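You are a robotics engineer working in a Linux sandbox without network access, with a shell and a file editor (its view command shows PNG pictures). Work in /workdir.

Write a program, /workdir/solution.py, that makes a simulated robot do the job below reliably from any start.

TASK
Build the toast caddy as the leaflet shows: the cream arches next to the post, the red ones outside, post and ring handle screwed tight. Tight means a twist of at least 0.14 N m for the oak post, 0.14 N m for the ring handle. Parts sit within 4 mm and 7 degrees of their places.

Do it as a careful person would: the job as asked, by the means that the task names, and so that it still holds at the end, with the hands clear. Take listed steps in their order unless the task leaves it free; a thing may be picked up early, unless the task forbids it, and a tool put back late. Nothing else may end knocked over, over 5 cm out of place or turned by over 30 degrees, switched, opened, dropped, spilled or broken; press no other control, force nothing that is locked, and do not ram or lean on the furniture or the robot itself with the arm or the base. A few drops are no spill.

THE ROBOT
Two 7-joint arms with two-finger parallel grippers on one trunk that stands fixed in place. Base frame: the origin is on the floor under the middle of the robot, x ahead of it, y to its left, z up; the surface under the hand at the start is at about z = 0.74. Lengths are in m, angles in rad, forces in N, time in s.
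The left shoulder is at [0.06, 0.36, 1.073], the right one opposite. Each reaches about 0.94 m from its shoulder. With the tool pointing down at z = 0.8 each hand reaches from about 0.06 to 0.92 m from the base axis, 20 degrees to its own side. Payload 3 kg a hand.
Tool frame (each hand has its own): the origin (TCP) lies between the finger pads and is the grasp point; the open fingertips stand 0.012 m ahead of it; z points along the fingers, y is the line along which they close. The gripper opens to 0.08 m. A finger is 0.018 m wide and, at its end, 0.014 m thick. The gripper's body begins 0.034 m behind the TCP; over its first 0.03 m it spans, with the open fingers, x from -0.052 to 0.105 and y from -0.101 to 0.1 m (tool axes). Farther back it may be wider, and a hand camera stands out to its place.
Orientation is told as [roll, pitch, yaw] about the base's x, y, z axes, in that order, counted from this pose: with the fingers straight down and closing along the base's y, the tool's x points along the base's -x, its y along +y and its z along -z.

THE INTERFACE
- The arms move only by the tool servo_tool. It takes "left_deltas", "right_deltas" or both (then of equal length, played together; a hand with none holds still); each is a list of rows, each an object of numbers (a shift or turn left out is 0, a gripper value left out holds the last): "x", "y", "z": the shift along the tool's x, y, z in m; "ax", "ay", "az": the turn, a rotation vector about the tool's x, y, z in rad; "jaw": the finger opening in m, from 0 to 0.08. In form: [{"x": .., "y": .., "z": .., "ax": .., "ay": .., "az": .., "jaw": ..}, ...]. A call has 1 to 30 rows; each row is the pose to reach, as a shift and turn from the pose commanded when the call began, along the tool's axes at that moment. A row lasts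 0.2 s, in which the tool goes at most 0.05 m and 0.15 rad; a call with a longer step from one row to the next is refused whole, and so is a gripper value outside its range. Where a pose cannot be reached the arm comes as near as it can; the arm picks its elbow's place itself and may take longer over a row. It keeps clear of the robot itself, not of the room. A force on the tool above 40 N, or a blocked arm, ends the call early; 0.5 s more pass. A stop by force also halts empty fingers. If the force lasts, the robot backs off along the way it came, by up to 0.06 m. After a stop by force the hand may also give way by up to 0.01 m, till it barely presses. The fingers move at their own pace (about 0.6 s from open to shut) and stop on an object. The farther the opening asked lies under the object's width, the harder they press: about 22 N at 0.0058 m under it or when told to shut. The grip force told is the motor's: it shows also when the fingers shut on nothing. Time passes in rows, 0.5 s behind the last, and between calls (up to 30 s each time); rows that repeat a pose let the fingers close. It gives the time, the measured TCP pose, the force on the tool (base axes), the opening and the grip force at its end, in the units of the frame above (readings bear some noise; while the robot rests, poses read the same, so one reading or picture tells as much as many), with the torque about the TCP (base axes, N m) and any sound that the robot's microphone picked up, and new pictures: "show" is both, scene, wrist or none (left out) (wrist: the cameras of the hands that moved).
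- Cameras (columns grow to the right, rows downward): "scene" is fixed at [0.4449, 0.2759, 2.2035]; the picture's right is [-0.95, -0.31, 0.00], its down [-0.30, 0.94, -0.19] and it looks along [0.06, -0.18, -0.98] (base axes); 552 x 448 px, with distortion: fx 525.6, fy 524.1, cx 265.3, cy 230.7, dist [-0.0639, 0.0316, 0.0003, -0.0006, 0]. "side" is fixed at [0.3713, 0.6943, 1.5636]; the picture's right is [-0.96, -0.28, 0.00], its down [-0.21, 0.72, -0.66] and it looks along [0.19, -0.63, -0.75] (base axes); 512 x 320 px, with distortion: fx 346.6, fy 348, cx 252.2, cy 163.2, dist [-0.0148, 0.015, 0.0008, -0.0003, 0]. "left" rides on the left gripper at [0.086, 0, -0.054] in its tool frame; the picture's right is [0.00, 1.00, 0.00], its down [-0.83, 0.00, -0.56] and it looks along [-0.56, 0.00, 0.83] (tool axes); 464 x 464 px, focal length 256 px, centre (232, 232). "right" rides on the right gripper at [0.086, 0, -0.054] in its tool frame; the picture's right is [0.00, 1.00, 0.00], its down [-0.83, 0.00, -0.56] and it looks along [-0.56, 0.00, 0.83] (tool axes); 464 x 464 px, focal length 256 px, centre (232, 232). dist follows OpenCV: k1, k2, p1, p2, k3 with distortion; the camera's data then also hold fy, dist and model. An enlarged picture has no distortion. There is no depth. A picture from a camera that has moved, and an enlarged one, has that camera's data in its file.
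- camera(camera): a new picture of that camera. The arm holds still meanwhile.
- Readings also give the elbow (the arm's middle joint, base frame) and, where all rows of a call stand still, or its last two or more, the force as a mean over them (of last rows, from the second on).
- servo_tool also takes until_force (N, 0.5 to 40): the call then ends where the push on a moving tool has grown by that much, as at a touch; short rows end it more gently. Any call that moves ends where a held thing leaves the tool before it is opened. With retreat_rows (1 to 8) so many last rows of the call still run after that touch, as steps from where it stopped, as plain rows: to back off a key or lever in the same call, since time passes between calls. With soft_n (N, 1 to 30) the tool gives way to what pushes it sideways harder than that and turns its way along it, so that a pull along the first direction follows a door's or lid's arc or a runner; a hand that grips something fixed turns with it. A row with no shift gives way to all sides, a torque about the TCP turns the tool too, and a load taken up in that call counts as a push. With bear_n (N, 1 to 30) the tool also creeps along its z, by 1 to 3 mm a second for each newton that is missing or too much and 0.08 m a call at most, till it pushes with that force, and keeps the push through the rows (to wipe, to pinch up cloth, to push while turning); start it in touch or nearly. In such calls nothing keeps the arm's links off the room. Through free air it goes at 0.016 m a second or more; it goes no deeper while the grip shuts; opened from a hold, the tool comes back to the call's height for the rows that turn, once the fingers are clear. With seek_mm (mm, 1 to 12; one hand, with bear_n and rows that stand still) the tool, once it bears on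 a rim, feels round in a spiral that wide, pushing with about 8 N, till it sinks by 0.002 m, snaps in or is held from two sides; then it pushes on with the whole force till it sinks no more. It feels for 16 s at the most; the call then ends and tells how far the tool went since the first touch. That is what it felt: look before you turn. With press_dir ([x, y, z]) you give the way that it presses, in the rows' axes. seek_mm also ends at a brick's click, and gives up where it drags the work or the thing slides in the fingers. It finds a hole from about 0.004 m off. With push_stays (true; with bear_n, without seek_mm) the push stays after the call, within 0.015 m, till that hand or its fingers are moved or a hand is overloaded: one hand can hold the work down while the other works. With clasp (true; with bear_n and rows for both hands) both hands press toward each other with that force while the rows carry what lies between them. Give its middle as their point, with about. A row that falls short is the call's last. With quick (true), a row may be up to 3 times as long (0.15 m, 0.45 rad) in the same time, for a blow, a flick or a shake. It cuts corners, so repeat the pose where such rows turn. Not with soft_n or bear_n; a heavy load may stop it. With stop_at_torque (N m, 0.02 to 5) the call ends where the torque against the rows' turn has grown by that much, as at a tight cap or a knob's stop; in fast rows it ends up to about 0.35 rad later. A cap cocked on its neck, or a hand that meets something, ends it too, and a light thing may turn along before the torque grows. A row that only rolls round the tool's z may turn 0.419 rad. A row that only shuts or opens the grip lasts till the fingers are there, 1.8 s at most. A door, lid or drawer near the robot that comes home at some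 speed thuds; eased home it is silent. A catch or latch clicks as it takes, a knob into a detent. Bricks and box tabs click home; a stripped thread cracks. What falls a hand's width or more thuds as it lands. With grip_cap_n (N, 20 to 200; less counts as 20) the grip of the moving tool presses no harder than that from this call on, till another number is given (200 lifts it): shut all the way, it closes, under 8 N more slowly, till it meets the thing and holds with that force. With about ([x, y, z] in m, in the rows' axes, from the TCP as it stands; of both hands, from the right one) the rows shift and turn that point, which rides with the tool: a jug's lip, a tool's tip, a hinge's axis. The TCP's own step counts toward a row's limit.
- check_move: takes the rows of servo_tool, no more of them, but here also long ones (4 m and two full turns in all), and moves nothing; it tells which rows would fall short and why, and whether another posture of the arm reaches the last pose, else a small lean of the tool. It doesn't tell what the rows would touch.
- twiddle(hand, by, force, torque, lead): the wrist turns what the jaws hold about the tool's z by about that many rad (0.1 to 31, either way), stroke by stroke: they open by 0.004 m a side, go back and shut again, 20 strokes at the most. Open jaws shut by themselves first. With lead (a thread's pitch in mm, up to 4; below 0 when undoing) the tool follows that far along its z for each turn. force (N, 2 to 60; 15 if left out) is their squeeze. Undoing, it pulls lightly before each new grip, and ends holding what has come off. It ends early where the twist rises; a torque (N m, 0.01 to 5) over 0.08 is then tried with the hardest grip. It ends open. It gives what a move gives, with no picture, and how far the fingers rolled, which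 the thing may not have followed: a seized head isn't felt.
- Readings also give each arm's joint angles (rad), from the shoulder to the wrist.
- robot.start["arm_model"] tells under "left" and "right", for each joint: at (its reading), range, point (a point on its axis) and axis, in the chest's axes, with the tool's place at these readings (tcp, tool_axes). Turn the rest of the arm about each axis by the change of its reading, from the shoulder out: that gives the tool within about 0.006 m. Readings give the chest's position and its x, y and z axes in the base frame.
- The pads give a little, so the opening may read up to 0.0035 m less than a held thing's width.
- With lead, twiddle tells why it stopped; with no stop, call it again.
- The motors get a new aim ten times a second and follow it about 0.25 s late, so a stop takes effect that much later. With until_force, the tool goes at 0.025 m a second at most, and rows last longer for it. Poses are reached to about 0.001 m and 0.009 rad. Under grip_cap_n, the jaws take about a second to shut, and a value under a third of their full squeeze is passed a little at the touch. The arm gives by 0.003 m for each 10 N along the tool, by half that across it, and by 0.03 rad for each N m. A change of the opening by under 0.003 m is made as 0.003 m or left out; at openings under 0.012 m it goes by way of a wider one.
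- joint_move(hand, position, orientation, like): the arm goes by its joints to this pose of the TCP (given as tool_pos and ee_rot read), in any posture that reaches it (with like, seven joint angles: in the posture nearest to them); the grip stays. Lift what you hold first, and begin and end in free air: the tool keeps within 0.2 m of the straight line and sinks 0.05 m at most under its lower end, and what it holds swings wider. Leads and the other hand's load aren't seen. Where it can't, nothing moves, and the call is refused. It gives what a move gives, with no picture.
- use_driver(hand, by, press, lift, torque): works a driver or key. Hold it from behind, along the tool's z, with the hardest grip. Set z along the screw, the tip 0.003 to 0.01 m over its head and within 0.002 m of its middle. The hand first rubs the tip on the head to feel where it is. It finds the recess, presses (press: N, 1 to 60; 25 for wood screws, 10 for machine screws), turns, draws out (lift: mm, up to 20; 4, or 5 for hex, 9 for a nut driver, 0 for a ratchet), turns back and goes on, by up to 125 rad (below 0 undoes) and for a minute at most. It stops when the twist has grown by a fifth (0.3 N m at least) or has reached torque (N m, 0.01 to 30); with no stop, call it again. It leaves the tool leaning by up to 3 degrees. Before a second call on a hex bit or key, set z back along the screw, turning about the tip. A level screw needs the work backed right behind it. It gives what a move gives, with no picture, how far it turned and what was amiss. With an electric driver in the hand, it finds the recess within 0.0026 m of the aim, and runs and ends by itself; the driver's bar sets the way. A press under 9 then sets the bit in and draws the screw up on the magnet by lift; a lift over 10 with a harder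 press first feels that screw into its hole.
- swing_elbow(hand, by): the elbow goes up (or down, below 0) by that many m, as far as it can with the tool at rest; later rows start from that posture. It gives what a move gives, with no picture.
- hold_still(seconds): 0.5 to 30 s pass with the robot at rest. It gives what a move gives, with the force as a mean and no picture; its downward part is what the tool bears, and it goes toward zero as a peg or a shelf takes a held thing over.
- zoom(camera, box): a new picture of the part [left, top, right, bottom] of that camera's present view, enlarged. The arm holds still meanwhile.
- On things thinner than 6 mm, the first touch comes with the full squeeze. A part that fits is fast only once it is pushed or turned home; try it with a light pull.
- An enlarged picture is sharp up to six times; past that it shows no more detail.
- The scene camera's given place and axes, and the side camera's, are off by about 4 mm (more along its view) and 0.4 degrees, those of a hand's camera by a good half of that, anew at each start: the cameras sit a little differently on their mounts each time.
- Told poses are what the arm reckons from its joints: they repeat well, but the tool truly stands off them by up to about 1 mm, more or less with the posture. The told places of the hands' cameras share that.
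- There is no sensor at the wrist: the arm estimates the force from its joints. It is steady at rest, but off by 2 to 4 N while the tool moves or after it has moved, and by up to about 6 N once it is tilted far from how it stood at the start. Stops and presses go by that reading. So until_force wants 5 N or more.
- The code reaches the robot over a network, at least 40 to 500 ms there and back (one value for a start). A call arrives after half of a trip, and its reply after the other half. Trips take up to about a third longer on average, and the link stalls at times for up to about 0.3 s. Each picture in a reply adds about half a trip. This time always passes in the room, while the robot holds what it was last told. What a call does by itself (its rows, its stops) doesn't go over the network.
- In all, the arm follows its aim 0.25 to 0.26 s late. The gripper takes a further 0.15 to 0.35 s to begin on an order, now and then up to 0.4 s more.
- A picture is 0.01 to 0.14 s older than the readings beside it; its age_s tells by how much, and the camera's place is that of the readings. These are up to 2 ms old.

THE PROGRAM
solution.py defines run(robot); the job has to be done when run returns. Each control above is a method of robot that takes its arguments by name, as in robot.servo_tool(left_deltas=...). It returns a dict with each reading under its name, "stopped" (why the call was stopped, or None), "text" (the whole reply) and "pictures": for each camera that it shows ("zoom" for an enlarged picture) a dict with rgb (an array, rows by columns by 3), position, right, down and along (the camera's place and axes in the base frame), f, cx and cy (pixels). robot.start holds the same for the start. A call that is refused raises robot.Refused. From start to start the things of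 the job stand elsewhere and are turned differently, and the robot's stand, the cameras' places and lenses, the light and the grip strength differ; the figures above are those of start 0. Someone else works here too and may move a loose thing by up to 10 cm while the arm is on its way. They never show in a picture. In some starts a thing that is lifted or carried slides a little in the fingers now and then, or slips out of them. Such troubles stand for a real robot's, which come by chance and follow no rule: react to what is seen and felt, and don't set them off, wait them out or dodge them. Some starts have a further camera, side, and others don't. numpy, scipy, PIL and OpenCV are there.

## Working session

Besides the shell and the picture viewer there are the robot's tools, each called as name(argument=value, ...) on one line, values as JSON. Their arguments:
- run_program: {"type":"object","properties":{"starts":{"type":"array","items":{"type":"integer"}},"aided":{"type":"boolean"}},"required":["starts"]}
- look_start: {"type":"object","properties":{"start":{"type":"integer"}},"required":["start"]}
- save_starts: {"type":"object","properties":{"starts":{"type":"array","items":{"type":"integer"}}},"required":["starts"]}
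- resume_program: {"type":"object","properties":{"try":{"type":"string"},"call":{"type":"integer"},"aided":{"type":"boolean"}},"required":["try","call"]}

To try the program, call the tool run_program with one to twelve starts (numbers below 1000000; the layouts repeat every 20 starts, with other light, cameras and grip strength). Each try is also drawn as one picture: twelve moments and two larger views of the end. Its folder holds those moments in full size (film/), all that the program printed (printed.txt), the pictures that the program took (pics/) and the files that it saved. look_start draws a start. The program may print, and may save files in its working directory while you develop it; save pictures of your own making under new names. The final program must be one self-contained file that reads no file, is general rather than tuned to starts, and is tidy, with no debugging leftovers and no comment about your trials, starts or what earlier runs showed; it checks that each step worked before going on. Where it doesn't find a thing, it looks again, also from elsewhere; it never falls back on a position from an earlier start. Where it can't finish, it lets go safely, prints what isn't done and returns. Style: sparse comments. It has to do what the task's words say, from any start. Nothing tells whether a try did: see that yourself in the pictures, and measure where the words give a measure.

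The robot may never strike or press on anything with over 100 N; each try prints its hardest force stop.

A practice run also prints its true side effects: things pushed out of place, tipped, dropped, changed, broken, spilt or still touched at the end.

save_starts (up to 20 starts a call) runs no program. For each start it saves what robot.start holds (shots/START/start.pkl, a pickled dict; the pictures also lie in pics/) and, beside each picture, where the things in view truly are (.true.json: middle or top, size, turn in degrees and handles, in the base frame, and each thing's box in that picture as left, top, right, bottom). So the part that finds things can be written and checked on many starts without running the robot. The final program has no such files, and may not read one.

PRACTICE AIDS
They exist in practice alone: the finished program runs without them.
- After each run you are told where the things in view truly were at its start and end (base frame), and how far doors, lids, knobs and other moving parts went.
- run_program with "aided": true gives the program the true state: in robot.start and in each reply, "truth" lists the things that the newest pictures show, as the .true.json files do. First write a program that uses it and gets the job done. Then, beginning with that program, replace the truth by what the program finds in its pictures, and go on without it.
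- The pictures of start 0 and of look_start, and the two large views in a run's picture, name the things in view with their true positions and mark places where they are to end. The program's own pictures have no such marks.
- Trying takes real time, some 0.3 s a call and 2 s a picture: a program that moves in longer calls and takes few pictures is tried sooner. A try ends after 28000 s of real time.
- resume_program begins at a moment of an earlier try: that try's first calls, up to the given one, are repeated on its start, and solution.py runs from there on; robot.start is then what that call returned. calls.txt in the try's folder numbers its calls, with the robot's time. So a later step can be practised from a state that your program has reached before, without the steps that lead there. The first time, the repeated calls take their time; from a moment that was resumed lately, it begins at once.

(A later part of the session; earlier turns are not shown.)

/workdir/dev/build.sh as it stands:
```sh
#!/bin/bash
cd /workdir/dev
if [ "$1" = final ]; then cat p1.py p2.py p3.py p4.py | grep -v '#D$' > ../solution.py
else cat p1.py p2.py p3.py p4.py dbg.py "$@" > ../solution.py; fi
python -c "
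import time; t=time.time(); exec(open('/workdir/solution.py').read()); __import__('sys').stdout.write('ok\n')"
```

```bash
cd /workdir/dev; sed -n 1,370p p4.py
```

```text
# ---------------------------------------------------------------- the job

NEEDED = {TALL: 4, LOW: 4, JAM: 1, BUTTER: 1, TRAY: 2, RING: 1, POST: 1}
POST_PLACE = shift(z=SEAT)
HOVER, REACH = 0.026, 0.76
LEAD, THREAD = 0.001 / (2 * np.pi), 18.4


class Job:
    def __init__(self, robot):
        self.robot, self.state = robot, robot.start
        self.arms = [Arm(self, "left"), Arm(self, "right")]
        self.base = self.leaflet = None
        self.loose, self.fitted, self.racks, self.tried, self.views = [], [], [], [], []
        self.rng = np.random.default_rng(0)

    def call(self, name, **arguments):
        reply = getattr(self.robot, name)(**arguments)
        if "clock" in reply:
            self.state = self.robot.hold_still(seconds=1.0) if "left the tool" in (reply["stopped"] or "") else reply
            for arm in self.arms:
                arm.feel()
        return reply

    def other(self, arm):
        return self.arms[arm is self.arms[0]]

    # ---- what stands where

    def parts(self, without=None):
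        return [p for p in self.loose if p is not without] + [Part(kind, self.base @ place) for kind, place in self.fitted]

    def missing(self, kind):
        return NEEDED[kind] - sum(part.kind is kind for part in self.parts())

    def points(self, without=None):
        clouds = [p.points for p in self.parts(without)] + [apply(T, CLOUDS["rack"]) for T in self.racks]
        clouds += [apply(T, CLOUDS[name]) for name, T in (("base", self.base), ("leaflet", self.leaflet)) if T is not None]
        return np.concatenate(clouds + [np.zeros((1, 3))])

    def pieces(self, around, without=None):
        return [piece for p in self.parts(without) if np.linalg.norm(p.centre - around) < 0.3 for piece in p.pieces]

    def sits(self, part, place):
        D = inv(self.base @ place) @ part.T
        off = np.linalg.norm(apply(D, part.kind.centre) - part.kind.centre)
        if part.kind in SCREWED:
            return off < 0.005 and D[2, 2] > np.cos(0.11)
        return off < 0.0035 and D[2, 2] > np.cos(0.1) and (len(part.kind.spins) > 2 or abs(D[0, 0]) > np.cos(0.1))

    # ---- moving

    def route(self, arm, goal):
        """Up, across at the lowest clear height, and down."""
        start, points = arm.tool, self.points(arm.load)
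        for height in np.arange(0.84, 1.2, 0.02):
            ends = [raised(start, height), raised(goal, height)]
            poses = [T for T in arm.path(ends, 0.6) if T[2, 3] > height - 1e-4]
            rooms = [min(clearance(points, T, 0.08)) for T in poses]
            if arm.load:
                rooms += [distance(apply(inv(T @ arm.grip), points), [arm.load.kind.cloud]) for T in poses]
                rooms += [apply(T @ arm.grip, arm.load.kind.cloud)[:, 2].min() - TABLE - 0.01 for T in poses]
            if min(rooms) > 0.022:
                break
        return [T for T, end in zip(ends, (start, goal)) if T[2, 3] > end[2, 3] + 1e-4] + [goal]

    def travel(self, arm, goal, jaw=None):
        arm.go(*self.route(arm, goal), jaw=jaw)
        off, askew = gap(arm.tool, goal)
        if off > 0.006 or askew > 0.05:
            note("short", arm.name, off, askew, goal[:3, 3], arm.joints, arm.solve(goal), self.state["stopped"])  #D
            raise Trouble(f"the {arm.name} hand did not get where it should")

    def park(self, arm):
        if gap(arm.tool, arm.home)[0] > 0.02:
            for mover in [self.other(arm)] * (not arm.reaches(*self.route(arm, arm.home))) + [arm]:
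                mover.go(*self.route(mover, mover.home))

    # ---- looking

    def look(self, arm, around=None, radius=0.0):
        if around is None:
            view = View(self.call("camera", camera=arm.name)["pictures"][arm.name], arm)
        else:
            sight = Sight(arm.tool @ LENS)
            half = int(np.clip(radius / sight.scale(around), 40, 232))
            u, v = (int(c) for c in np.clip(sight.project(around), half, 464 - half))
            reply = self.call("zoom", camera=arm.name, box=[u - half, v - half, u + half, v + half])
            view = View(reply["pictures"]["zoom"], arm)
        other = self.other(arm)
        return view.behind(moved(hand_pieces(other.width), other.tool))

    def vantage(self, arm, part, lenses, across=None, marks=None):
        """Bring a hand's camera to see a part from another side than these lenses do.

        It should look partly along the direction across, and see the marks as well."""
        other, centre = self.other(arm), part.centre
        points, theirs = self.points(part), other.spheres(other.tool, other.joints, part.kind in SCREWED)
        blocking = self.pieces(centre, part) + moved(hand_pieces(other.width), other.tool)
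        rays, options = [unit(centre - lens[:3, 3]) for lens in lenses], []
        for yaw, far, pitch in self.rng.uniform([-np.pi, 0.27, -0.3], [np.pi, 0.5, 0.4], (240, 3)):
            P = looking_at(centre, far, yaw, pitch)
            q, margin = arm.solve(P)
            room = apart(arm.spheres(P, q), theirs)
            if margin < 0.02 or room < 0.01 or min(clearance(points, P, 0.08)) < 0.025:
                continue
            sight = Sight(P @ LENS, 300, (116, 116), (232, 232)).behind(blocking)
            ray = sight.lens[:3, 2]
            worth = sight.shows(part.points[::7]).mean() * min([0.6] + [np.linalg.norm(np.cross(ray, r)) for r in rays]) / 0.6
            if across is not None:
                worth *= 0.3 + min(abs(ray @ across), 0.55)
            if marks is not None:
                worth *= 0.3 + 0.7 * min(sight.behind(part.pieces).shows(marks).mean() / 0.5, 1)
            ease = 0.3 * min(margin, 0.4) + 2 * min(room, 0.06) - 0.03 * np.abs(q - arm.joints).max() - 0.5 * far
            options.append((worth + ease, P))
        for score, P in sorted(options, key=lambda item: -item[0])[:16]:
            if arm.reaches(*self.route(arm, P)):
                note("  vantage", len(options), score, max(o[0] for o in options))  #D
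                return arm.go(*self.route(arm, P), jaw=0.08)
        raise Trouble(f"no place from which to see the {part.kind.name}")

    def look_round(self, part, radius):
        """Four views of a part from different sides, by the nearer hand."""
        arm = min(self.arms, key=lambda arm: np.linalg.norm(part.centre - arm.points[0]))
        self.park(self.other(arm))
        views = []
        for _ in range(4):
            self.vantage(arm, part, [view.lens for view in views])
            views.append(self.look(arm, part.centre, radius))
        return views

    def overview(self, vary):
        views = []
        for arm in self.arms:
            self.park(self.other(arm))
            for x, y, pitch in ((0.38, 0.40, 0.05), (0.62, 0.40, 0.3), (0.52, 0.12, 0.3)):
                dx, dy, yaw = vary * self.rng.uniform(-1, 1, 3) * [0.06, 0.08, 0.8]
                arm.go(*self.route(arm, tool_down((x + dx, y * arm.side + dy, 1.08), yaw, pitch)), jaw=0.08)
                views.append(self.look(arm))
        return views

    def find_base(self, views):
        """Of the two alike ways round, keep the one that was in use."""
        T, share = find_base(views)
        note("find base", share)  #D
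        if share < 0.35:
            return False
        self.base = T @ rz(np.pi) if self.base is not None and T[:3, 0] @ self.base[:3, 0] < 0 else T
        return True

    def follow_base(self, views, search=True):
        covered = [view.behind(self.pieces(self.base[:3, 3])) for view in views]
        T, share = fit_base(covered, self.base, reaches=(0.007, 0.004, 0.002, 0.0012))
        note("  base", (T[:3, 3] - self.base[:3, 3]) * 1e3, np.degrees(yaw_of(inv(self.base) @ T)), share)  #D
        if share > 0.5:
            self.base = pose([*T[:2, 3], self.base[2, 3]]) @ rz(yaw_of(T))
        return share > 0.5 or search and self.find_base(views)

    def watch(self, arm):
        return self.follow_base([self.look(arm, self.base[:3, 3], 0.21)])

    def prepare(self):
        for attempt in range(4):
            views = self.overview(attempt > 0)
            for arm in self.arms:
                wood = np.concatenate([v.tint[v.mask("wood") * v.free > 0.5] for v in views if v.arm is arm])
                arm.cast = np.median(wood, axis=0) - WOOD if len(wood) else arm.cast
            if self.find_base(views[2::3]) and all(self.calibrate(arm) for arm in self.arms[::-1]):
                break
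        else:
            raise Trouble("the base was not found")
        for view in views:
            view.lens, view.masks = nudged(view.told, np.zeros(3), view.arm.mount), {}
        self.leaflet = find_leaflet(views)
        self.take_stock(views, NEEDED, 1)
        self.racks = [p.T for p in self.loose if p.kind in ARCHES]

    def calibrate(self, arm):
        self.park(self.other(arm))
        views = []
        for yaw, pitch, far in ((0.9, -0.1, 0.29), (0, 0.3, 0.3), (-1.3, 0, 0.28), (-2.6, 0.1, 0.3)):
            arm.go(*self.route(arm, looking_at(self.base[:3, 3], far, yaw * arm.side, pitch)))
            views.append(self.look(arm, self.base[:3, 3], 0.19))
        self.base, used = calibrate(views, self.base)
        note("calibrated", used, arm.mount * 1e3, arm.cast)  #D
        return used >= 2

    def hide_fixtures(self, views):
        for view in views:
            view.hide(moved(STUD, self.base) + ([] if self.leaflet is None else moved(LEAFLET, self.leaflet)))

    def take_stock(self, views, kinds, rests=None):
        """Look for the parts that are not accounted for."""
        self.views = views
        self.hide_fixtures(views)
        for kind in kinds:
            for view in views:
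                view.hide([piece for part in self.parts() for piece in part.pieces], 0.004)
            found = find(views, kind, kind.rests[:rests], self.missing(kind))
            note("stock", kind.name, *((round(m, 2), apply(T, kind.centre) * 1e3, round(T[2, 2], 2)) for m, T in found))  #D
            self.loose += [Part(kind, T) for mark, T in found if mark > 0.8 * kind.sure]

    def search(self, views, part, near, reach):
        """Find a part in any pose; true if it shows."""
        views, kind = [view.behind(self.pieces(near, part)) for view in views], part.kind
        others = np.concatenate([p.points for p in self.parts(part)] + [np.zeros((1, 3))])
        mark, T = track(views, kind, part.T, 0.5 * FALLEN)
        found = [(1.1 * mark, T)] + find_fallen(views, kind, others, near, reach)
        mark, T = max(found, key=lambda item: item[0])
        note("search", kind.name, mark, apply(T, kind.centre) * 1e3, T[:3, 2], [round(m, 2) for m, _ in found], shot=(views, kind, T)); keep(self, views, part, near, T)  #D
        part.T, part.known, part.upset = T, True, True
        return mark > kind.sure

    def locate(self, part):
        views = self.look_round(part, 0.17)
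        self.follow_base(views, search=False)
        self.hide_fixtures(views)
        if not self.search(views, part, part.centre, 0.22):
            self.loose.remove(part)

    def survey(self, kind):
        """Look over the whole table for a lost part, then closely where it seems to be."""
        views, before = self.overview(True), list(self.loose)
        self.follow_base(views[2::3])
        self.take_stock([copy(view) for view in views], [kind])
        if self.missing(kind):
            part = Part(kind, self.base)
            self.hide_fixtures(views)
            self.search(views, part, np.array([0.6, 0, TABLE]), np.array([0.36, 0.7]))
            self.loose.append(part)
        for part in [p for p in self.loose if p not in before]:
            self.locate(part)

    # ---- choosing grasps

    def fittings(self, arm, part, grip, width, place):
        """Rated ways to set the part at its place, best first."""
        points, found = self.points(part), []
        for spin in part.kind.spins:
            T = shift(z=ENTRY[part.kind][1] - 0.002) @ self.base @ place @ spin @ inv(grip)
            score = rating(arm, points, [T, shift(z=0.03) @ T], width + 0.003)
            if score is not None and part.kind in SCREWED:
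                score += 0.3 * min(arm.solve(T)[0][6] - arm.limits[6, 0] - 4, 0)
            if score is not None:
                found.append((score, place @ spin))
        return sorted(found, key=lambda item: -item[0])

    def plans(self, arm, part, place):
        """Ways to pick the part up; those that need no hand-over count for more."""
        points, floor, found = self.points(part), part.floor, []
        for grasp in GRASPS[part.kind] if part.centre[1] * arm.side > -0.15 else ():
            picks = [(rating(arm, points, [part.T @ G, part.T @ G @ shift(z=-0.04)], grasp.opening, floor), G)
                     for G in (spin @ grasp.pose for spin in part.kind.spins)]
            picks = sorted([(score, G) for score, G in picks if score is not None], key=lambda item: -item[0])[:4]
            fits = self.fittings(arm, part, inv(grasp.pose), grasp.width, place) if picks and grasp.cost is not None else []
            for score, G in picks:
                score = min(score, fits[0][0]) + 0.3 * (score + fits[0][0]) - grasp.cost if fits else score + grasp.ease - 4
                score -= sum(np.linalg.norm(apply(part.T, G[:3, 3]) - point) < 0.005 for point in self.tried)
                score -= np.linalg.norm((self.base @ place)[:3, 3] - arm.points[0])
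                found.append(Plan(score + self.rng.normal(0, 0.02), arm, part, grasp, G, bool(fits)))
        return found

    def choose(self, kind, place):
        """A part that has fallen goes first, as it may be in the way."""
        for upset in (True, False):
            parts = [p for p in self.loose if p.kind is kind and p.upset == upset]
            plans = sorted((plan for p in parts for arm in self.arms for plan in self.plans(arm, p, place)), key=lambda plan: -plan.score)
            fair = max((plan.score for plan in plans if upset and not plan.fits), default=-9) - 1.2
            for direct in (True, False):
                for plan in plans[:40]:
                    arm, T = plan.arm, plan.part.T @ plan.pick
                    if direct and not plan.fits and (plan.score < fair or not self.exchanges(arm, plan.part, inv(plan.pick), plan.grasp.width, place)):
                        continue
                    self.park(self.other(arm))
                    if arm.reaches(*self.route(arm, T @ shift(z=-0.04)), T):
                        note("chose", arm.name, kind.name, plan.part.centre * 1e3, plan.score, plan.fits, direct, [g is plan.grasp for g in GRASPS[kind]].index(True), len(plans))  #D
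                        return plan
        for part in self.loose:
            part.known &= part.kind is not kind
        raise Trouble(f"no {kind.name} in sight that can be picked up")

    def exchanges(self, giver, part, grip, width, place):
        """Ways for the other hand to take a held part over: its grasp, and where the giver holds out the part."""
        taker, found = self.other(giver), []
        hand = apply(inv(grip), cloud(hand_pieces(width + 0.012), 0.006, 300))
        for grasp in (g for g in GRASPS[part.kind] if g.cost is not None):
            rooms = [(min(distance(apply(inv(G @ shift(z=-back)), hand), hand_pieces(grasp.opening)) for back in (0, 0.02, 0.04)), G)
                     for G in (spin @ grasp.pose for spin in part.kind.spins)]
            rooms = [(room, G) for room, G in rooms if room > 0.004]
            if rooms and self.fittings(taker, part, inv(grasp.pose), grasp.width, place):
                found += [(score + 40 * room - grasp.cost, grasp, G, T) for room, G in rooms for score, T in self.meetings(giver, grip @ G)]
        return sorted(found, key=lambda item: -item[0])

    def meetings(self, giver, relative):
        """Rated poses for the giver at which the taker can stand at the relative pose."""
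        taker, z = self.other(giver), relative[:3, 2]
        between, across = unit(UP + z + [1e-3, 0, 0]), unit(UP - z)
        across = unit(across - between * (across @ between))
        own = pose(R=np.c_[np.cross(across, between), across, between])
        for yaw in (-0.5, 0, 0.5):
            for roll in (-0.25, 0, 0.25):
                T = tool_down((0.45, 0, 1.03), yaw + np.pi * (giver.side > 0)) @ rx(roll) @ inv(own)
                margin = min(giver.solve(T)[1], taker.solve(T @ relative)[1])
                if margin > 0:
                    yield min(margin, 0.5) - 0.2 * (T @ relative)[2, 2], T

    # ---- picking up and putting down

    def take(self, arm, part, grasp, G, spread):
        """Find the part from two sides and close the fingers on it."""
        kind, views, part.known = part.kind, [], False
        self.vantage(arm, part, [part.T @ G @ shift(z=-0.04) @ LENS], (part.T @ G)[:3, 1])
        for step in range(2):
            views.append(self.look(arm, part.centre, kind.radius + 0.035).behind(self.pieces(part.centre, part)))
            mark, T = track(views, kind, part.T, spread)
            if step:
                mark = min(mark, 2 * track(views[1:], kind, T, 0.1 * spread)[0])
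            note("see", mark, (apply(T, kind.centre) - part.centre) * 1e3, np.degrees(gap(T, part.T)[1]), shot=(views, kind, T))  #D
            if mark < kind.sure:
                raise Trouble(f"the {kind.name} is not where it was")
            part.T = T @ rz(-yaw_of(inv(part.T) @ T)) if len(kind.spins) > 2 else T
            if not step:
                self.approach(arm, part.T @ G @ shift(z=-0.04), grasp.opening)
        goal = part.T @ G
        self.tried.append(goal[:3, 3])
        arm.go(goal @ shift(z=-0.03), goal, until_force=7)
        if gap(arm.tool, goal)[0] > 0.005:
            arm.go(arm.tool @ shift(z=-0.04), speed=0.4)
            raise Trouble(f"the fingers met something on the way to the {kind.name}")
        width = arm.jaw(0)
        note("grip", width, gap(arm.tool, goal)[0] * 1e3, self.state["stopped"])  #D
        if not -0.0045 < width - grasp.width < 0.002 or width < 0.0025:
            arm.jaw(max(grasp.opening, width + 0.006))
            arm.go(arm.tool @ shift(z=-0.04), speed=0.4)
            raise Trouble(f"the fingers did not close on the {kind.name}")
        offset = (inv(arm.tool) @ goal)[:3, 3] * [1, 0, 1]
        arm.load, arm.grasp, arm.grip = part, grasp, pose(offset) @ inv(G)
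        self.tried.pop()

    def approach(self, arm, goal, opening):
        if self.other(arm).load:
            arm.go(goal @ shift(z=-0.08), goal, jaw=opening)
        else:
            self.travel(arm, goal, opening)

    def grab(self, kind, place):
        _, arm, part, grasp, G, _ = self.choose(kind, place)
        self.take(arm, part, grasp, G, FALLEN if part.upset else slack(kind, part.T))
        part.origin = part.T
        return arm

    def pick(self, kind, place):
        arm = self.grab(kind, place)
        if not arm.go(shift(z=0.025) @ arm.tool, until_force=15):
            self.tried.append(apply(arm.load.T, inv(arm.grip)[:3, 3]))
            self.let_go(arm)
            raise Trouble(f"the {kind.name} is caught on something")
        return arm

    def spots(self, arm):
        """Poses for putting the held part down: turned on the spot where it stood, or on bare table."""
        part, kind, points = arm.load, arm.load.kind, self.points(arm.load)
        grid = np.mgrid[0.3:0.82:0.035, -0.63:0.64:0.035, TABLE:TABLE + 1].reshape(3, -1).T
        discs = grid[:, None] + np.r_[circle(0.5, 0, 6), circle(1, 0, 12)] * (kind.radius + 0.015)
        bare = np.any([np.all(v.shows(discs) & (sample(v.mask("wood"), v.project(discs)) > 0.5), axis=1) for v in self.views], axis=0)
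        tall, home = points[points[:, 2] > TABLE + 0.04][::5, :2], apply(part.origin, kind.centre)
        spots = sorted(grid[bare], key=lambda p: np.linalg.norm(p - home) - 3 * np.linalg.norm(tall - p[:2], axis=1).min(initial=0.13))
        rest = min((r @ spin for r in kind.rests for spin in kind.spins), key=lambda R: (R @ inv(arm.grip))[2, 2])
        rest = rz(yaw_of(part.origin @ inv(arm.grip)) - yaw_of(rest @ inv(arm.grip))) @ rest
        for spot in [np.array([*home[:2], TABLE + 0.008])] * (kind is TRAY and not part.upset) + spots:
```

```bash
cd /workdir/dev; sed -n 371,710p p4.py; sed -n 298,324p p2.py
```

```text
            for yaw in (0, 1.57, -1.57, 0.8, -0.8):
                T = pose(spot) @ rz(yaw) @ rest @ pose(-kind.centre)
                T[2, 3] += spot[2] - apply(T, kind.cloud)[:, 2].min()
                if distance(apply(inv(T), points), [kind.cloud]) > 0.008:
                    yield T

    def put_down(self, arm, place=None):
        """Set the held part down; given its place, so that it can be taken up again with a grasp that suits."""
        part = arm.load
        points = self.points(part)
        self.park(self.other(arm))
        for _, T in zip(range(200), self.spots(arm)):
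            part.T, goal = T, T @ inv(arm.grip)
            if rating(arm, points, [goal, shift(z=0.04) @ goal], arm.width + 0.008) is None:
                continue
            if place is not None and T[2, 2] > 0.9 and not any(p.fits and p.score > 1.8 for a in self.arms for p in self.plans(a, part, place)):
                continue
            if arm.reaches(*self.route(arm, goal)):
                break
        else:
            raise Trouble(f"no room to put the {part.kind.name} down")
        note("put down", part.centre * 1e3, np.degrees(gap(T, part.origin)[1]))  #D
        arm.go(*self.route(arm, shift(z=0.025) @ goal))
        arm.go(shift(z=-0.011) @ goal, speed=0.04, until_force=6)
        self.let_go(arm)
        part.known = part.upset = True

    def let_go(self, arm):
        part, width = arm.load, arm.width
        part.T, arm.load = arm.tool @ arm.grip, None
        points = self.points(part)
        arm.jaw(width + next((more for more in (0.016, 0.008) if clearance(points, arm.tool, width + more)[0] > 0.002), 0.0035))
        arm.go(arm.tool @ shift(z=-0.02), speed=0.25)
        arm.go(arm.tool @ shift(z=-0.025))

    def hand_over(self, giver, place):
        taker, part = self.other(giver), giver.load
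        self.park(taker)
        for _, grasp, G, T in self.exchanges(giver, part, giver.grip, giver.grasp.width, place)[:10]:
            if giver.reaches(*self.route(giver, T)):
                break
        else:
            return self.put_down(giver, place)
        self.travel(giver, T)
        part.T = giver.tool @ giver.grip
        note("hand over", [g is grasp for g in GRASPS[part.kind]].index(True))  #D
        self.take(taker, part, grasp, G, FALLEN)
        giver.load = None
        giver.jaw(giver.width + 0.016)
        giver.go(giver.tool @ shift(z=-0.03), speed=0.3)
        giver.go(giver.tool @ shift(z=-0.08))
        self.park(giver)

    def fetch(self, kind, place):
        """Get a part into a hand that can bring it to its place."""
        for _ in range(5):
            arm = next((a for a in self.arms if a.load), None) or self.pick(kind, place)
            self.park(self.other(arm))
            fits = self.fittings(arm, arm.load, arm.grip, arm.width, place) if arm.grasp.cost is not None else []
            for _, spun in fits[:6]:
                if arm.reaches(*self.route(arm, self.base @ spun @ inv(arm.grip))):
                    return arm, spun
            self.hand_over(arm, place)
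        raise Trouble(f"the place for the {kind.name} is out of reach")

    # ---- fitting

    def sights(self, arm, part, place):
        """Both cameras' views of a place, brought to agree on the base (for the ring: on the post)."""
        ring = part.kind is RING
        around, anchor = apply(self.base @ place, [0, 0, 0.02 if ring else 0.03]), POST_PLACE if ring else np.eye(4)
        views, anchored = [self.look(a, around, 0.055 if ring else 0.1) for a in (arm, self.other(arm))], False
        for view in views:
            was = self.base @ anchor
            if ring:
                T, share = fit_thing([view.behind(part.pieces)], POST, was, (0.003, 0.003, 0.001, 0.003, 0.003, 0.001))
            else:
                T, share = fit_base([view.behind(self.pieces(around))], was, (0.003, 0.003, 0.001, 0.002, 0.002, 0.01))
            note("   anchor", (T[:3, 3] - was[:3, 3]) * 1e3, share, shot=([view], POST if ring else None, T))  #D
            if share > 0.3 and anchored:
                view.lens = was @ inv(T) @ view.lens
            elif share > 0.3:
                self.base, anchored = T @ inv(anchor), True
        if not anchored:
            raise Trouble(f"the place for the {part.kind.name} does not show")
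        return [view.behind(self.pieces(around, part)) for view in views]

    def measure(self, arm, place):
        """Find how the part lies in the fingers; it can slide and turn only between the pads."""
        part = arm.load
        part.T = arm.tool @ arm.grip
        views = self.sights(arm, part, place)
        self.hide_fixtures(views if part.kind is POST else [])
        closing = np.abs(arm.grip[1, :3]) > 0.7
        spread = np.r_[np.where(closing, 0.001, 0.004), np.where(closing, 0.02 if part.kind is POST else 0.07, 0.008)]
        mark, T = track(views, part.kind, part.T, spread, inv(arm.grip)[:3, 3])
        if mark < 1.5 * part.kind.sure:
            mark, T = max((mark, T), track(views, part.kind, part.T, 2.5 * spread, inv(arm.grip)[:3, 3]), key=lambda item: item[0])
        note("held", mark, "slid", *offsets(inv(part.T) @ T), "at", *offsets(inv(self.base @ place) @ T), shot=(views, part.kind, T))  #D
        if mark < 0.7 * part.kind.sure:
            raise Trouble(f"the {part.kind.name} does not show in the fingers")
        part.T, arm.grip = T, inv(arm.tool) @ T

    def insert(self, arm, place):
        part = arm.load
        entry, enough = ENTRY[part.kind]

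        def over(height):
            return self.base @ place @ shift(z=height) @ inv(arm.grip)

        route = self.route(arm, over(entry + HOVER))
        arm.go(*route[:-1], raised(route[-1], route[0][2, 3]))
        part.T = arm.tool @ arm.grip
        self.watch(arm)
        if not arm.go(raised(over(entry + HOVER), arm.tool[2, 3]), over(entry + HOVER), until_force=10):
            arm.go(shift(z=0.03) @ arm.tool, speed=0.3)
            raise Trouble(f"something is in the way of the {part.kind.name}")
        part.T = arm.tool @ arm.grip
        edges = apply(self.base, BASE_POINTS[np.linalg.norm(BASE_POINTS[:, :2] - place[:2, 3], axis=1) < 0.1])
        self.vantage(self.other(arm), part, [arm.tool @ LENS], arm.tool[:3, 1], None if part.kind is RING else edges)
        for attempt in range(8):
            self.measure(arm, place)
            aside = shift(*0.00065 * np.sqrt(attempt) * leaning(2.4 * attempt)[::2])
            points = self.points(part)
            depths = (-0.002, 0.002, 0.005, 0.008) if part.kind in ARCHES else (-0.002,)
            depth = next((h for h in depths if clearance(points, over(h), arm.width + 0.003)[0] > 0), depths[-1])
            if arm.go(over(entry + 0.012), over(entry + 0.003), speed=0.3, until_force=9):
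                arm.play([aside @ over(h) for h in [entry + 0.002] * 2 + [*np.arange(entry, depth - 1e-4, -0.001)]], until_force=6)
            height = (inv(self.base @ place) @ arm.tool @ arm.grip)[2, 3]
            note("lowered", depth * 1e3, *offsets(inv(self.base @ place) @ arm.tool @ arm.grip), bool(self.state["stopped"]))  #D
            if height < enough:
                return
            arm.go(shift(z=entry + HOVER - height) @ arm.tool, speed=0.3)
        raise Trouble(f"the {part.kind.name} does not go in")

    def twist(self, arm, angle, sink):
        """Turn the held part clockwise about its own axis."""
        start, axis = arm.tool, (arm.tool @ arm.grip)[:3, 3]
        shares = np.linspace(0, 1, int(angle / 0.135) + 2)[1:]
        poses = [pose(axis - s * sink * UP) @ rz(-s * angle) @ pose(-axis) @ start for s in shares]
        arm.play(poses + poses[-1:])
        arm.load.turned += angle

    def regrip(self, arm, place):
        """Open, wind the wrist back as far as it goes, and shut again on the part that stands on its stud."""
        part, grasp = arm.load, GRASPS[arm.load.kind][0]
        standing, height = arm.tool @ arm.grip, (self.base @ place)[2, 3] + LEAD * max(THREAD - part.turned, 0)
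        part.T, arm.load = pose([*standing[:2, 3], height]) @ rz(yaw_of(standing)), None
        arm.jaw(0.074 if part.kind is RING else grasp.opening)
        wrist, step = arm.joints[6], 2 * np.pi / len(part.kind.spins)
        ahead = (yaw_of(part.T @ grasp.pose) - yaw_of(arm.tool)) % step
        back = max(a for a in ahead + step * np.arange(-1, 16) if wrist + a < arm.limits[6, 1] - 0.3)
        part.T = part.T @ rz(back - yaw_of(part.T @ grasp.pose) + yaw_of(arm.tool))
        arm.play([part.T @ rz(a) @ grasp.pose for a in np.linspace(-back, 0, int(abs(back) / 0.135) + 2)])
        if not -0.0045 < arm.jaw(0) - grasp.width < 0.003:
            raise Trouble(f"the {part.kind.name} is not on its stud")
        arm.load, arm.grasp, arm.grip = part, grasp, inv(grasp.pose)

    def screw(self, arm, place):
        """Run the part down its thread, then go on in small steps under a light push until the twist has risen."""
        part, watcher = arm.load, self.other(arm)
        twists, limit = part.twists, max(part.turned, THREAD) + 7

        def room():
            return arm.joints[6] - arm.limits[6, 0] - 0.3

        while part.turned < THREAD - 1.201:
            angle = min(max(room(), 0), THREAD - 1.2 - part.turned)
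            self.twist(arm, angle, LEAD * angle)
            self.regrip(arm, place)
            note("stroke", part.turned, arm.width, arm.joints[6], arm.read("force"), *offsets(inv(self.base @ place) @ arm.tool @ arm.grip))  #D
        self.watch(watcher)
        heading, push = self.base, 0.0
        while part.turned < THREAD + 0.55 or np.mean(twists[-4:]) - np.mean(twists[:10]) < 0.24:
            if room() < 0.1:
                self.regrip(arm, place)
                push = 0.0
            sink = 0.002 if not push else 0.0003 * (arm.read("force")[2] < 5 and push < 0.005)
            self.twist(arm, 0.1, sink)
            push += sink
            twists.append(arm.read("ft_torque")[2])
            TW.append(f"{twists[-1] * 100:.0f}/{arm.read('force')[2]:.0f}")  #D
            if len(twists) > 12 and len(twists) % 3 == 0 and self.watch(watcher) and gap(self.base, heading)[1] > 0.1:
                break
            if part.turned > limit:
                raise Trouble(f"the {part.kind.name} does not come tight")
        note("tight", part.turned, *TW, arm.width, np.degrees(gap(self.base, heading)[1])); TW.clear()  #D
        self.watch(watcher)
        if part.kind is POST:
            self.draw_near(arm, push)
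        part.tight = True

    def far_end(self):
        """Which end of the base is harder to reach, and how far it is from the nearer shoulder."""
        reach = {s: min(np.linalg.norm((apply(self.base, [s * POT_X, 0, 0]) - arm.points[0])[:2]) for arm in self.arms) for s in (1, -1)}
        return max(reach.items(), key=lambda item: item[1])

    def draw_near(self, arm, push):
        """Slide the base lengthwise by its post until both ends are in reach."""
        end, reach = self.far_end()
        if reach > REACH + 0.005:
            self.park(self.other(arm))
            start = shift(z=push + 0.001) @ arm.tool
            arm.go(start, pose(-end * min((reach - REACH) / 0.85, 0.09) * self.base[:3, 0]) @ start, speed=0.08)
            self.base = shift(*(arm.tool - start)[:2, 3]) @ self.base
            arm.go(shift(z=-0.003) @ arm.tool, speed=0.05, until_force=6)
            arm.load.T = arm.tool @ arm.grip
            self.vantage(self.other(arm), arm.load, [arm.tool @ LENS], None, apply(self.base, BASE_POINTS))
            self.watch(self.other(arm))

    def check(self, arm, part, place):
        goal = self.base @ place
        part.T = goal @ rz(yaw_of(inv(goal) @ part.T))
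        mark, part.T = track(self.sights(arm, part, place), part.kind, part.T, np.r_[0.002, 0.002, 0.004, 0.04, 0.04, 0.02])
        note("check", mark, *offsets(inv(self.base @ place) @ part.T))  #D
        if mark < part.kind.sure or not self.sits(part, place):
            raise Trouble(f"the {part.kind.name} does not show in its place")

    def fit(self, kind, place):
        part = next((p for p in self.loose if p.kind is kind and p.known and self.sits(p, place)), None)
        if not part or kind in SCREWED and not part.tight:
            if part:
                arm = self.grab(kind, place)
            else:
                arm, spun = self.fetch(kind, place)
                self.insert(arm, spun)
                part = arm.load
                part.turned, part.twists, part.tight = 0.0, [], False
            try:
                if kind in SCREWED:
                    self.screw(arm, place)
            finally:
                if arm.load:
                    self.let_go(arm)
            self.check(arm, part, place)
        self.loose.remove(part)
        self.fitted.append((kind, place @ rz(yaw_of(inv(self.base @ place) @ part.T)) if kind is RING else place))
        self.tried = []
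        note("FITTED", kind.name)  #D

    # ---- the whole

    def steps(self):
        """The leaflet's steps; of two ends of the base, the one that is harder to reach comes first."""
        far, left = self.far_end()[0], np.copysign(1, self.base[1, 0])
        steps = [(POST, POST_PLACE)] + [(TRAY, shift(s * TRAY_X, 0, DECK)) for s in (far, -far)]
        for kind, slots in ((TALL, SLOTS[:2]), (LOW, SLOTS[2:])):
            steps += [(kind, shift(s * x, 0, DECK) @ rz(np.pi / 2)) for s in (far, -far) for x in slots]
        steps += [(BUTTER, shift(left * POT_X, 0, DECK)), (JAM, shift(-left * POT_X, 0, DECK))]
        return steps + [(RING, shift(z=SEAT + 0.112))]

    def back_off(self):
        """Draw empty hands back from whatever they are at."""
        for arm in self.arms:
            if not arm.load and arm.read("grasp_force") > 5:
                arm.jaw(arm.width + 0.012)
                arm.go(arm.tool @ shift(z=-0.04), speed=0.4)
            elif not arm.load and self.other(arm).load and gap(arm.tool, self.other(arm).tool)[0] < 0.2:
                arm.go(arm.tool @ shift(z=-0.06), speed=0.5)

    def empty_hands(self):
        self.back_off()
        for arm in self.arms:
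            if arm.load:
                self.put_down(arm)

    def recover(self, kind):
        """See again where the base and the parts in doubt are."""
        arm = self.arms[int(self.base[1, 3] < 0)]
        self.park(self.other(arm))
        arm.go(*self.route(arm, looking_at(self.base[:3, 3], 0.37, self.rng.uniform(-0.8, 0.8), 0.25)), jaw=0.08)
        if not self.follow_base([self.look(arm)]) and not self.follow_base(self.overview(True)[2::3]):
            raise Trouble("the base is out of sight")
        for part in [p for p in self.loose if not p.known]:
            self.locate(part)
        if self.missing(kind):
            self.survey(kind)

    def do(self, kind, place):
        held = 0
        for attempt in range(14):
            try:
                self.back_off()
                held = held + 1 if any(arm.load for arm in self.arms) else 0
                if held > 2:
                    self.empty_hands()
                if not any(arm.load for arm in self.arms) and (attempt or not all(p.known for p in self.loose)):
                    self.recover(kind)
                return self.fit(kind, place)
            except (Trouble, self.robot.Refused) as trouble:
                print(f"{trouble}; trying again")
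        raise Trouble(f"the {kind.name} could not be fitted")

    def review(self):
        """Look at the caddy from all sides; a part that does not show in its place counts as loose again."""
        views = self.look_round(Part(POST, self.base @ POST_PLACE), 0.2)
        self.follow_base(views)
        for _ in range(len(self.fitted)):
            kind, place = self.fitted.pop(0)
            part = Part(kind, self.base @ place)
            mark, part.T = track([view.behind(self.pieces(part.centre)) for view in views], kind, part.T, 0.4 * FALLEN)
            note("review", kind.name, mark, *offsets(inv(self.base @ place) @ part.T))  #D
            if mark > 0.5 * kind.sure and self.sits(part, place):
                self.fitted.append((kind, place))
            else:
                part.T, part.known, part.tight = self.base @ place, False, True
                self.loose.append(part)

    def fill(self, steps):
        for kind, place in steps:
            if skip(self, kind):  #D
                continue  #D
            if not any(k is kind and gap(T, place)[0] < 0.001 for k, T in self.fitted):
                self.do(kind, place)

    def build(self):
        self.prepare()
        steps = self.steps()
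        self.fill(steps)
        self.review()
        self.fill(steps)


def run(robot):
    job = Job(robot)
    try:
        job.build()
        print("The toast caddy is built.")
    except (Trouble, robot.Refused) as trouble:
        missing = {kind.name: count - sum(k is kind for k, _ in job.fitted) for kind, count in NEEDED.items()}
        print(f"Not done: {trouble}. Not fitted:", ", ".join(f"{n} {name}" for name, n in missing.items() if n))
    finally:  #D
        dump()  #D
    try:
        job.empty_hands()
        for arm in job.arms:
            job.park(arm)
    except (Trouble, robot.Refused) as trouble:
        print(f"The hands are not clear: {trouble}")
    uv, offsets, reach = probe(view, apply(T, points), normals, reach)
    response = np.sqrt(np.linalg.norm(slope(view.rgb, uv, normals), axis=2) / 60)
    for material in set(materials) - {""}:
        own, mask = materials == material, view.mask(material)
        inner, outer = (sum(sample(mask, uv[own] + s * d * normals[own, None]) for d in (1.5, 3)) / 2 for s in (-1, 1))
        response[own] *= (0.1 + 0.9 * inner) * (1 - (0.4 if material == "wood" else 0.85) * outer)
    found, strength = strongest(response * sample(view.free, uv), offsets, reach)
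    return Match(view, points, normals, uv[:, len(offsets) // 2], found, np.clip(strength / 0.4, 0, 1) ** 2)


def match_base(view, T, reach):
    world = apply(T, BASE_POINTS)
    uv = view.project(world)
    keep = view.shows(world)
    if keep.sum() < 10:
        return None
    inward = BASE_INWARD[keep] @ T[:3, :3].T
    normals = unit(view.project(world[keep] + 1e-3 * np.cross(inward, UP)) - uv[keep]) @ [[0, -1], [1, 0]]
    normals *= np.sign((normals * (view.project(world[keep] + 1e-3 * inward) - uv[keep])).sum(1))[:, None]
    uv, offsets, reach = probe(view, world[keep], normals, reach)
    response = np.maximum(slope(view.rgb.mean(2), uv, normals), 0) * sample(view.free, uv)
    response *= sample(view.mask("wood"), uv + 2.5 * normals[:, None])
    found, strength = strongest(response, offsets, reach)
    return Match(view, BASE_POINTS[keep], normals, uv[:, len(offsets) // 2], found, np.clip(strength / 25, 0, 1))


def nudged(T, centre, step):
```

```bash
cd /workdir/dev; ./build.sh
```

```text
ok
```

run_program(starts=[21,24,26,29])

```text
start 21: the program ran to its end; ended at 1505 s after 846 calls; force stops 0; side effects: none; picture: runs/015_start21/film.png
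truly, at the start (base frame, m): toast caddy base middle [0.552, -0.03, 0.755], turned 107.0 degrees; tall arch middle [0.47, 0.302, 0.795], turned -92.0 degrees; tall arch middle [0.467, 0.232, 0.795], turned -92.0 degrees; low arch middle [0.472, 0.337, 0.785], turned -92.0 degrees; low arch middle [0.469, 0.267, 0.785], turned -92.0 degrees; tall arch middle [0.47, -0.337, 0.795], turned -90.0 degrees; tall arch middle [0.47, -0.372, 0.795], turned -90.0 degrees; low arch middle [0.47, -0.302, 0.785], turned -90.0 degrees; low arch middle [0.47, -0.407, 0.785], turned -90.0 degrees; crumb tray middle [0.664, 0.301, 0.755], turned -20.0 degrees; butter pot middle [0.402, 0.387, 0.768], turned -171.0 degrees; crumb tray middle [0.634, -0.332, 0.755], turned -111.0 degrees; jam pot middle [0.66, -0.42, 0.768], turned -90.0 degrees; oak post middle [0.583, 0.375, 0.81], turned -92.0 degrees; ring handle middle [0.638, -0.491, 0.754], turned -33.0 degrees; teal drying board middle [0.545, -0.375, 0.753], turned -90.0 degrees
truly, at the end (base frame, m): toast caddy base middle [0.552, -0.031, 0.755], turned 94.0 degrees; tall arch middle [0.548, 0.029, 0.8], turned -86.0 degrees; tall arch middle [0.55, 0.007, 0.8], turned 94.0 degrees; low arch middle [0.547, 0.051, 0.789], turned 94.0 degrees; low arch middle [0.546, 0.075, 0.789], turned -86.0 degrees; tall arch middle [0.554, -0.07, 0.8], turned -86.0 degrees; tall arch middle [0.556, -0.092, 0.8], turned -86.0 degrees; low arch middle [0.558, -0.136, 0.789], turned -86.0 degrees; low arch middle [0.558, -0.114, 0.789], turned -86.0 degrees; crumb tray middle [0.548, 0.042, 0.759], turned -87.0 degrees; butter pot middle [0.542, 0.122, 0.772], turned -75.0 degrees; crumb tray middle [0.557, -0.103, 0.759], turned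 -87.0 degrees; jam pot middle [0.562, -0.183, 0.772], turned -61.0 degrees; oak post middle [0.552, -0.031, 0.82], turned 11.0 degrees; ring handle middle [0.552, -0.031, 0.903], turned 94.0 degrees; teal drying board middle [0.545, -0.375, 0.753], turned -90.0 degrees
The toast caddy is built.

start 24: the program ran to its end; ended at 1631 s after 825 calls; force stops 0; side effects: none; picture: runs/015_start24/film.png
truly, at the start (base frame, m): toast caddy base middle [0.61, 0.005, 0.755], turned 140.0 degrees; tall arch middle [0.524, 0.323, 0.795], turned -86.0 degrees; tall arch middle [0.529, 0.253, 0.795], turned -86.0 degrees; low arch middle [0.521, 0.358, 0.785], turned -86.0 degrees; low arch middle [0.526, 0.288, 0.785], turned -86.0 degrees; tall arch middle [0.52, -0.287, 0.795], turned -90.0 degrees; tall arch middle [0.52, -0.322, 0.795], turned -90.0 degrees; low arch middle [0.52, -0.252, 0.785], turned -90.0 degrees; low arch middle [0.52, -0.357, 0.785], turned -90.0 degrees; crumb tray middle [0.671, 0.337, 0.755], turned 138.0 degrees; butter pot middle [0.556, 0.412, 0.768], turned -97.0 degrees; crumb tray middle [0.685, -0.283, 0.755], turned -56.0 degrees; jam pot middle [0.71, -0.37, 0.768], turned -90.0 degrees; oak post middle [0.627, 0.409, 0.81], turned -86.0 degrees; ring handle middle [0.565, -0.504, 0.749], turned -95.0 degrees; teal drying board middle [0.598, 0.332, 0.753], turned -86.0 degrees
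truly, at the end (base frame, m): toast caddy base middle [0.609, 0.006, 0.755], turned 139.0 degrees; tall arch middle [0.654, -0.032, 0.8], turned -41.0 degrees; tall arch middle [0.639, -0.02, 0.8], turned -41.0 degrees; low arch middle [0.529, 0.076, 0.789], turned 139.0 degrees; low arch middle [0.547, 0.06, 0.789], turned 139.0 degrees; tall arch middle [0.581, 0.031, 0.8], turned -41.0 degrees; tall arch middle [0.564, 0.045, 0.8], turned -41.0 degrees; low arch middle [0.69, -0.062, 0.789], turned 139.0 degrees; low arch middle [0.672, -0.047, 0.789], turned 139.0 degrees; crumb tray middle [0.554, 0.054, 0.759], turned 139.0 degrees; butter pot middle [0.493, 0.106, 0.772], turned -74.0 degrees; crumb tray middle [0.664, -0.041, 0.759], turned -41.0 degrees; jam pot middle [0.725, -0.093, 0.772], turned 38.0 degrees; oak post middle [0.609, 0.006, 0.82], turned 32.0 degrees; ring handle middle [0.609, 0.007, 0.903], turned 140.0 degrees; teal drying board middle [0.595, -0.325, 0.753], turned -90.0 degrees
Not done: the oak post could not be fitted. Not fitted: 2 cream arch, 1 oak post

start 26: the program ran to its end; ended at 1803 s after 1050 calls; force stops 0; side effects: none; picture: runs/015_start26/film.png
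truly, at the start (base frame, m): toast caddy base middle [0.562, 0.045, 0.755], turned 5.0 degrees; tall arch middle [0.475, 0.376, 0.795], turned -96.0 degrees; tall arch middle [0.468, 0.306, 0.795], turned -96.0 degrees; low arch middle [0.479, 0.41, 0.785], turned -96.0 degrees; low arch middle [0.471, 0.341, 0.785], turned -96.0 degrees; tall arch middle [0.47, -0.237, 0.795], turned -90.0 degrees; tall arch middle [0.47, -0.272, 0.795], turned -90.0 degrees; low arch middle [0.47, -0.202, 0.785], turned -90.0 degrees; low arch middle [0.47, -0.307, 0.785], turned -90.0 degrees; crumb tray middle [0.591, 0.29, 0.755], turned 98.0 degrees; butter pot middle [0.687, 0.359, 0.768], turned -146.0 degrees; crumb tray middle [0.6, -0.23, 0.755], turned -90.0 degrees; jam pot middle [0.495, -0.141, 0.76], turned -15.0 degrees; oak post middle [0.593, 0.441, 0.81], turned -96.0 degrees; ring handle middle [0.55, -0.365, 0.76], turned 116.0 degrees; teal drying board middle [0.55, 0.37, 0.753], turned -96.0 degrees
truly, at the end (base frame, m): toast caddy base middle [0.564, 0.045, 0.755], turned 4.0 degrees; tall arch middle [0.601, 0.048, 0.8], turned 4.0 degrees; tall arch middle [0.623, 0.049, 0.8], turned 4.0 degrees; low arch middle [0.67, 0.052, 0.789], turned 4.0 degrees; low arch middle [0.648, 0.05, 0.789], turned -176.0 degrees; tall arch middle [0.505, 0.041, 0.8], turned 4.0 degrees; tall arch middle [0.524, 0.042, 0.8], turned 4.0 degrees; low arch middle [0.458, 0.038, 0.789], turned 4.0 degrees; low arch middle [0.48, 0.039, 0.789], turned -176.0 degrees; crumb tray middle [0.637, 0.05, 0.759], turned -176.0 degrees; butter pot middle [0.717, 0.056, 0.772], turned 174.0 degrees; crumb tray middle [0.492, 0.04, 0.759], turned -177.0 degrees; jam pot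 middle [0.412, 0.035, 0.772], turned -150.0 degrees; oak post middle [0.564, 0.045, 0.82], turned 6.0 degrees; ring handle middle [0.564, 0.045, 0.903], turned -176.0 degrees; teal drying board middle [0.55, 0.37, 0.753], turned -96.0 degrees
Not done: the cream arch could not be fitted. Not fitted: 1 cream arch

start 29: the program ran to its end; ended at 1316 s after 770 calls; force stops 0; side effects: none; picture: runs/015_start29/film.png
truly, at the start (base frame, m): toast caddy base middle [0.674, -0.042, 0.755], turned -89.0 degrees; tall arch middle [0.574, 0.288, 0.795], turned -95.0 degrees; tall arch middle [0.568, 0.218, 0.795], turned -95.0 degrees; low arch middle [0.577, 0.323, 0.785], turned -95.0 degrees; low arch middle [0.571, 0.253, 0.785], turned -95.0 degrees; tall arch middle [0.566, -0.322, 0.795], turned -89.0 degrees; tall arch middle [0.567, -0.357, 0.795], turned -89.0 degrees; low arch middle [0.566, -0.287, 0.785], turned -89.0 degrees; low arch middle [0.567, -0.392, 0.785], turned -89.0 degrees; crumb tray middle [0.751, 0.207, 0.755], turned 85.0 degrees; butter pot middle [0.816, 0.332, 0.767], turned -65.0 degrees; crumb tray middle [0.75, -0.308, 0.755], turned 153.0 degrees; jam pot middle [0.757, -0.403, 0.768], turned -89.0 degrees; oak post middle [0.691, 0.355, 0.81], turned -95.0 degrees; ring handle middle [0.683, -0.444, 0.757], turned -146.0 degrees; teal drying board middle [0.649, 0.284, 0.753], turned -95.0 degrees
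truly, at the end (base frame, m): toast caddy base middle [0.67, -0.042, 0.755], turned -89.0 degrees; tall arch middle [0.671, -0.101, 0.8], turned 91.0 degrees; tall arch middle [0.669, 0.018, 0.8], turned 91.0 degrees; low arch middle [0.669, 0.043, 0.789], turned 91.0 degrees; low arch middle [0.669, 0.064, 0.789], turned 91.0 degrees; tall arch middle [0.67, -0.082, 0.8], turned -89.0 degrees; tall arch middle [0.669, -0.002, 0.8], turned 90.0 degrees; low arch middle [0.671, -0.148, 0.789], turned 90.0 degrees; low arch middle [0.671, -0.126, 0.789], turned 91.0 degrees; crumb tray middle [0.669, 0.03, 0.759], turned 90.0 degrees; butter pot middle [0.668, 0.112, 0.772], turned -125.0 degrees; crumb tray middle [0.67, -0.114, 0.759], turned -89.0 degrees; jam pot middle [0.672, -0.194, 0.772], turned -17.0 degrees; oak post middle [0.67, -0.042, 0.82], turned 53.0 degrees; ring handle middle [0.67, -0.042, 0.903], turned -89.0 degrees; teal drying board middle [0.642, -0.359, 0.753], turned -89.0 degrees
Not done: the cream arch could not be fitted. Not fitted: 1 cream arch
```

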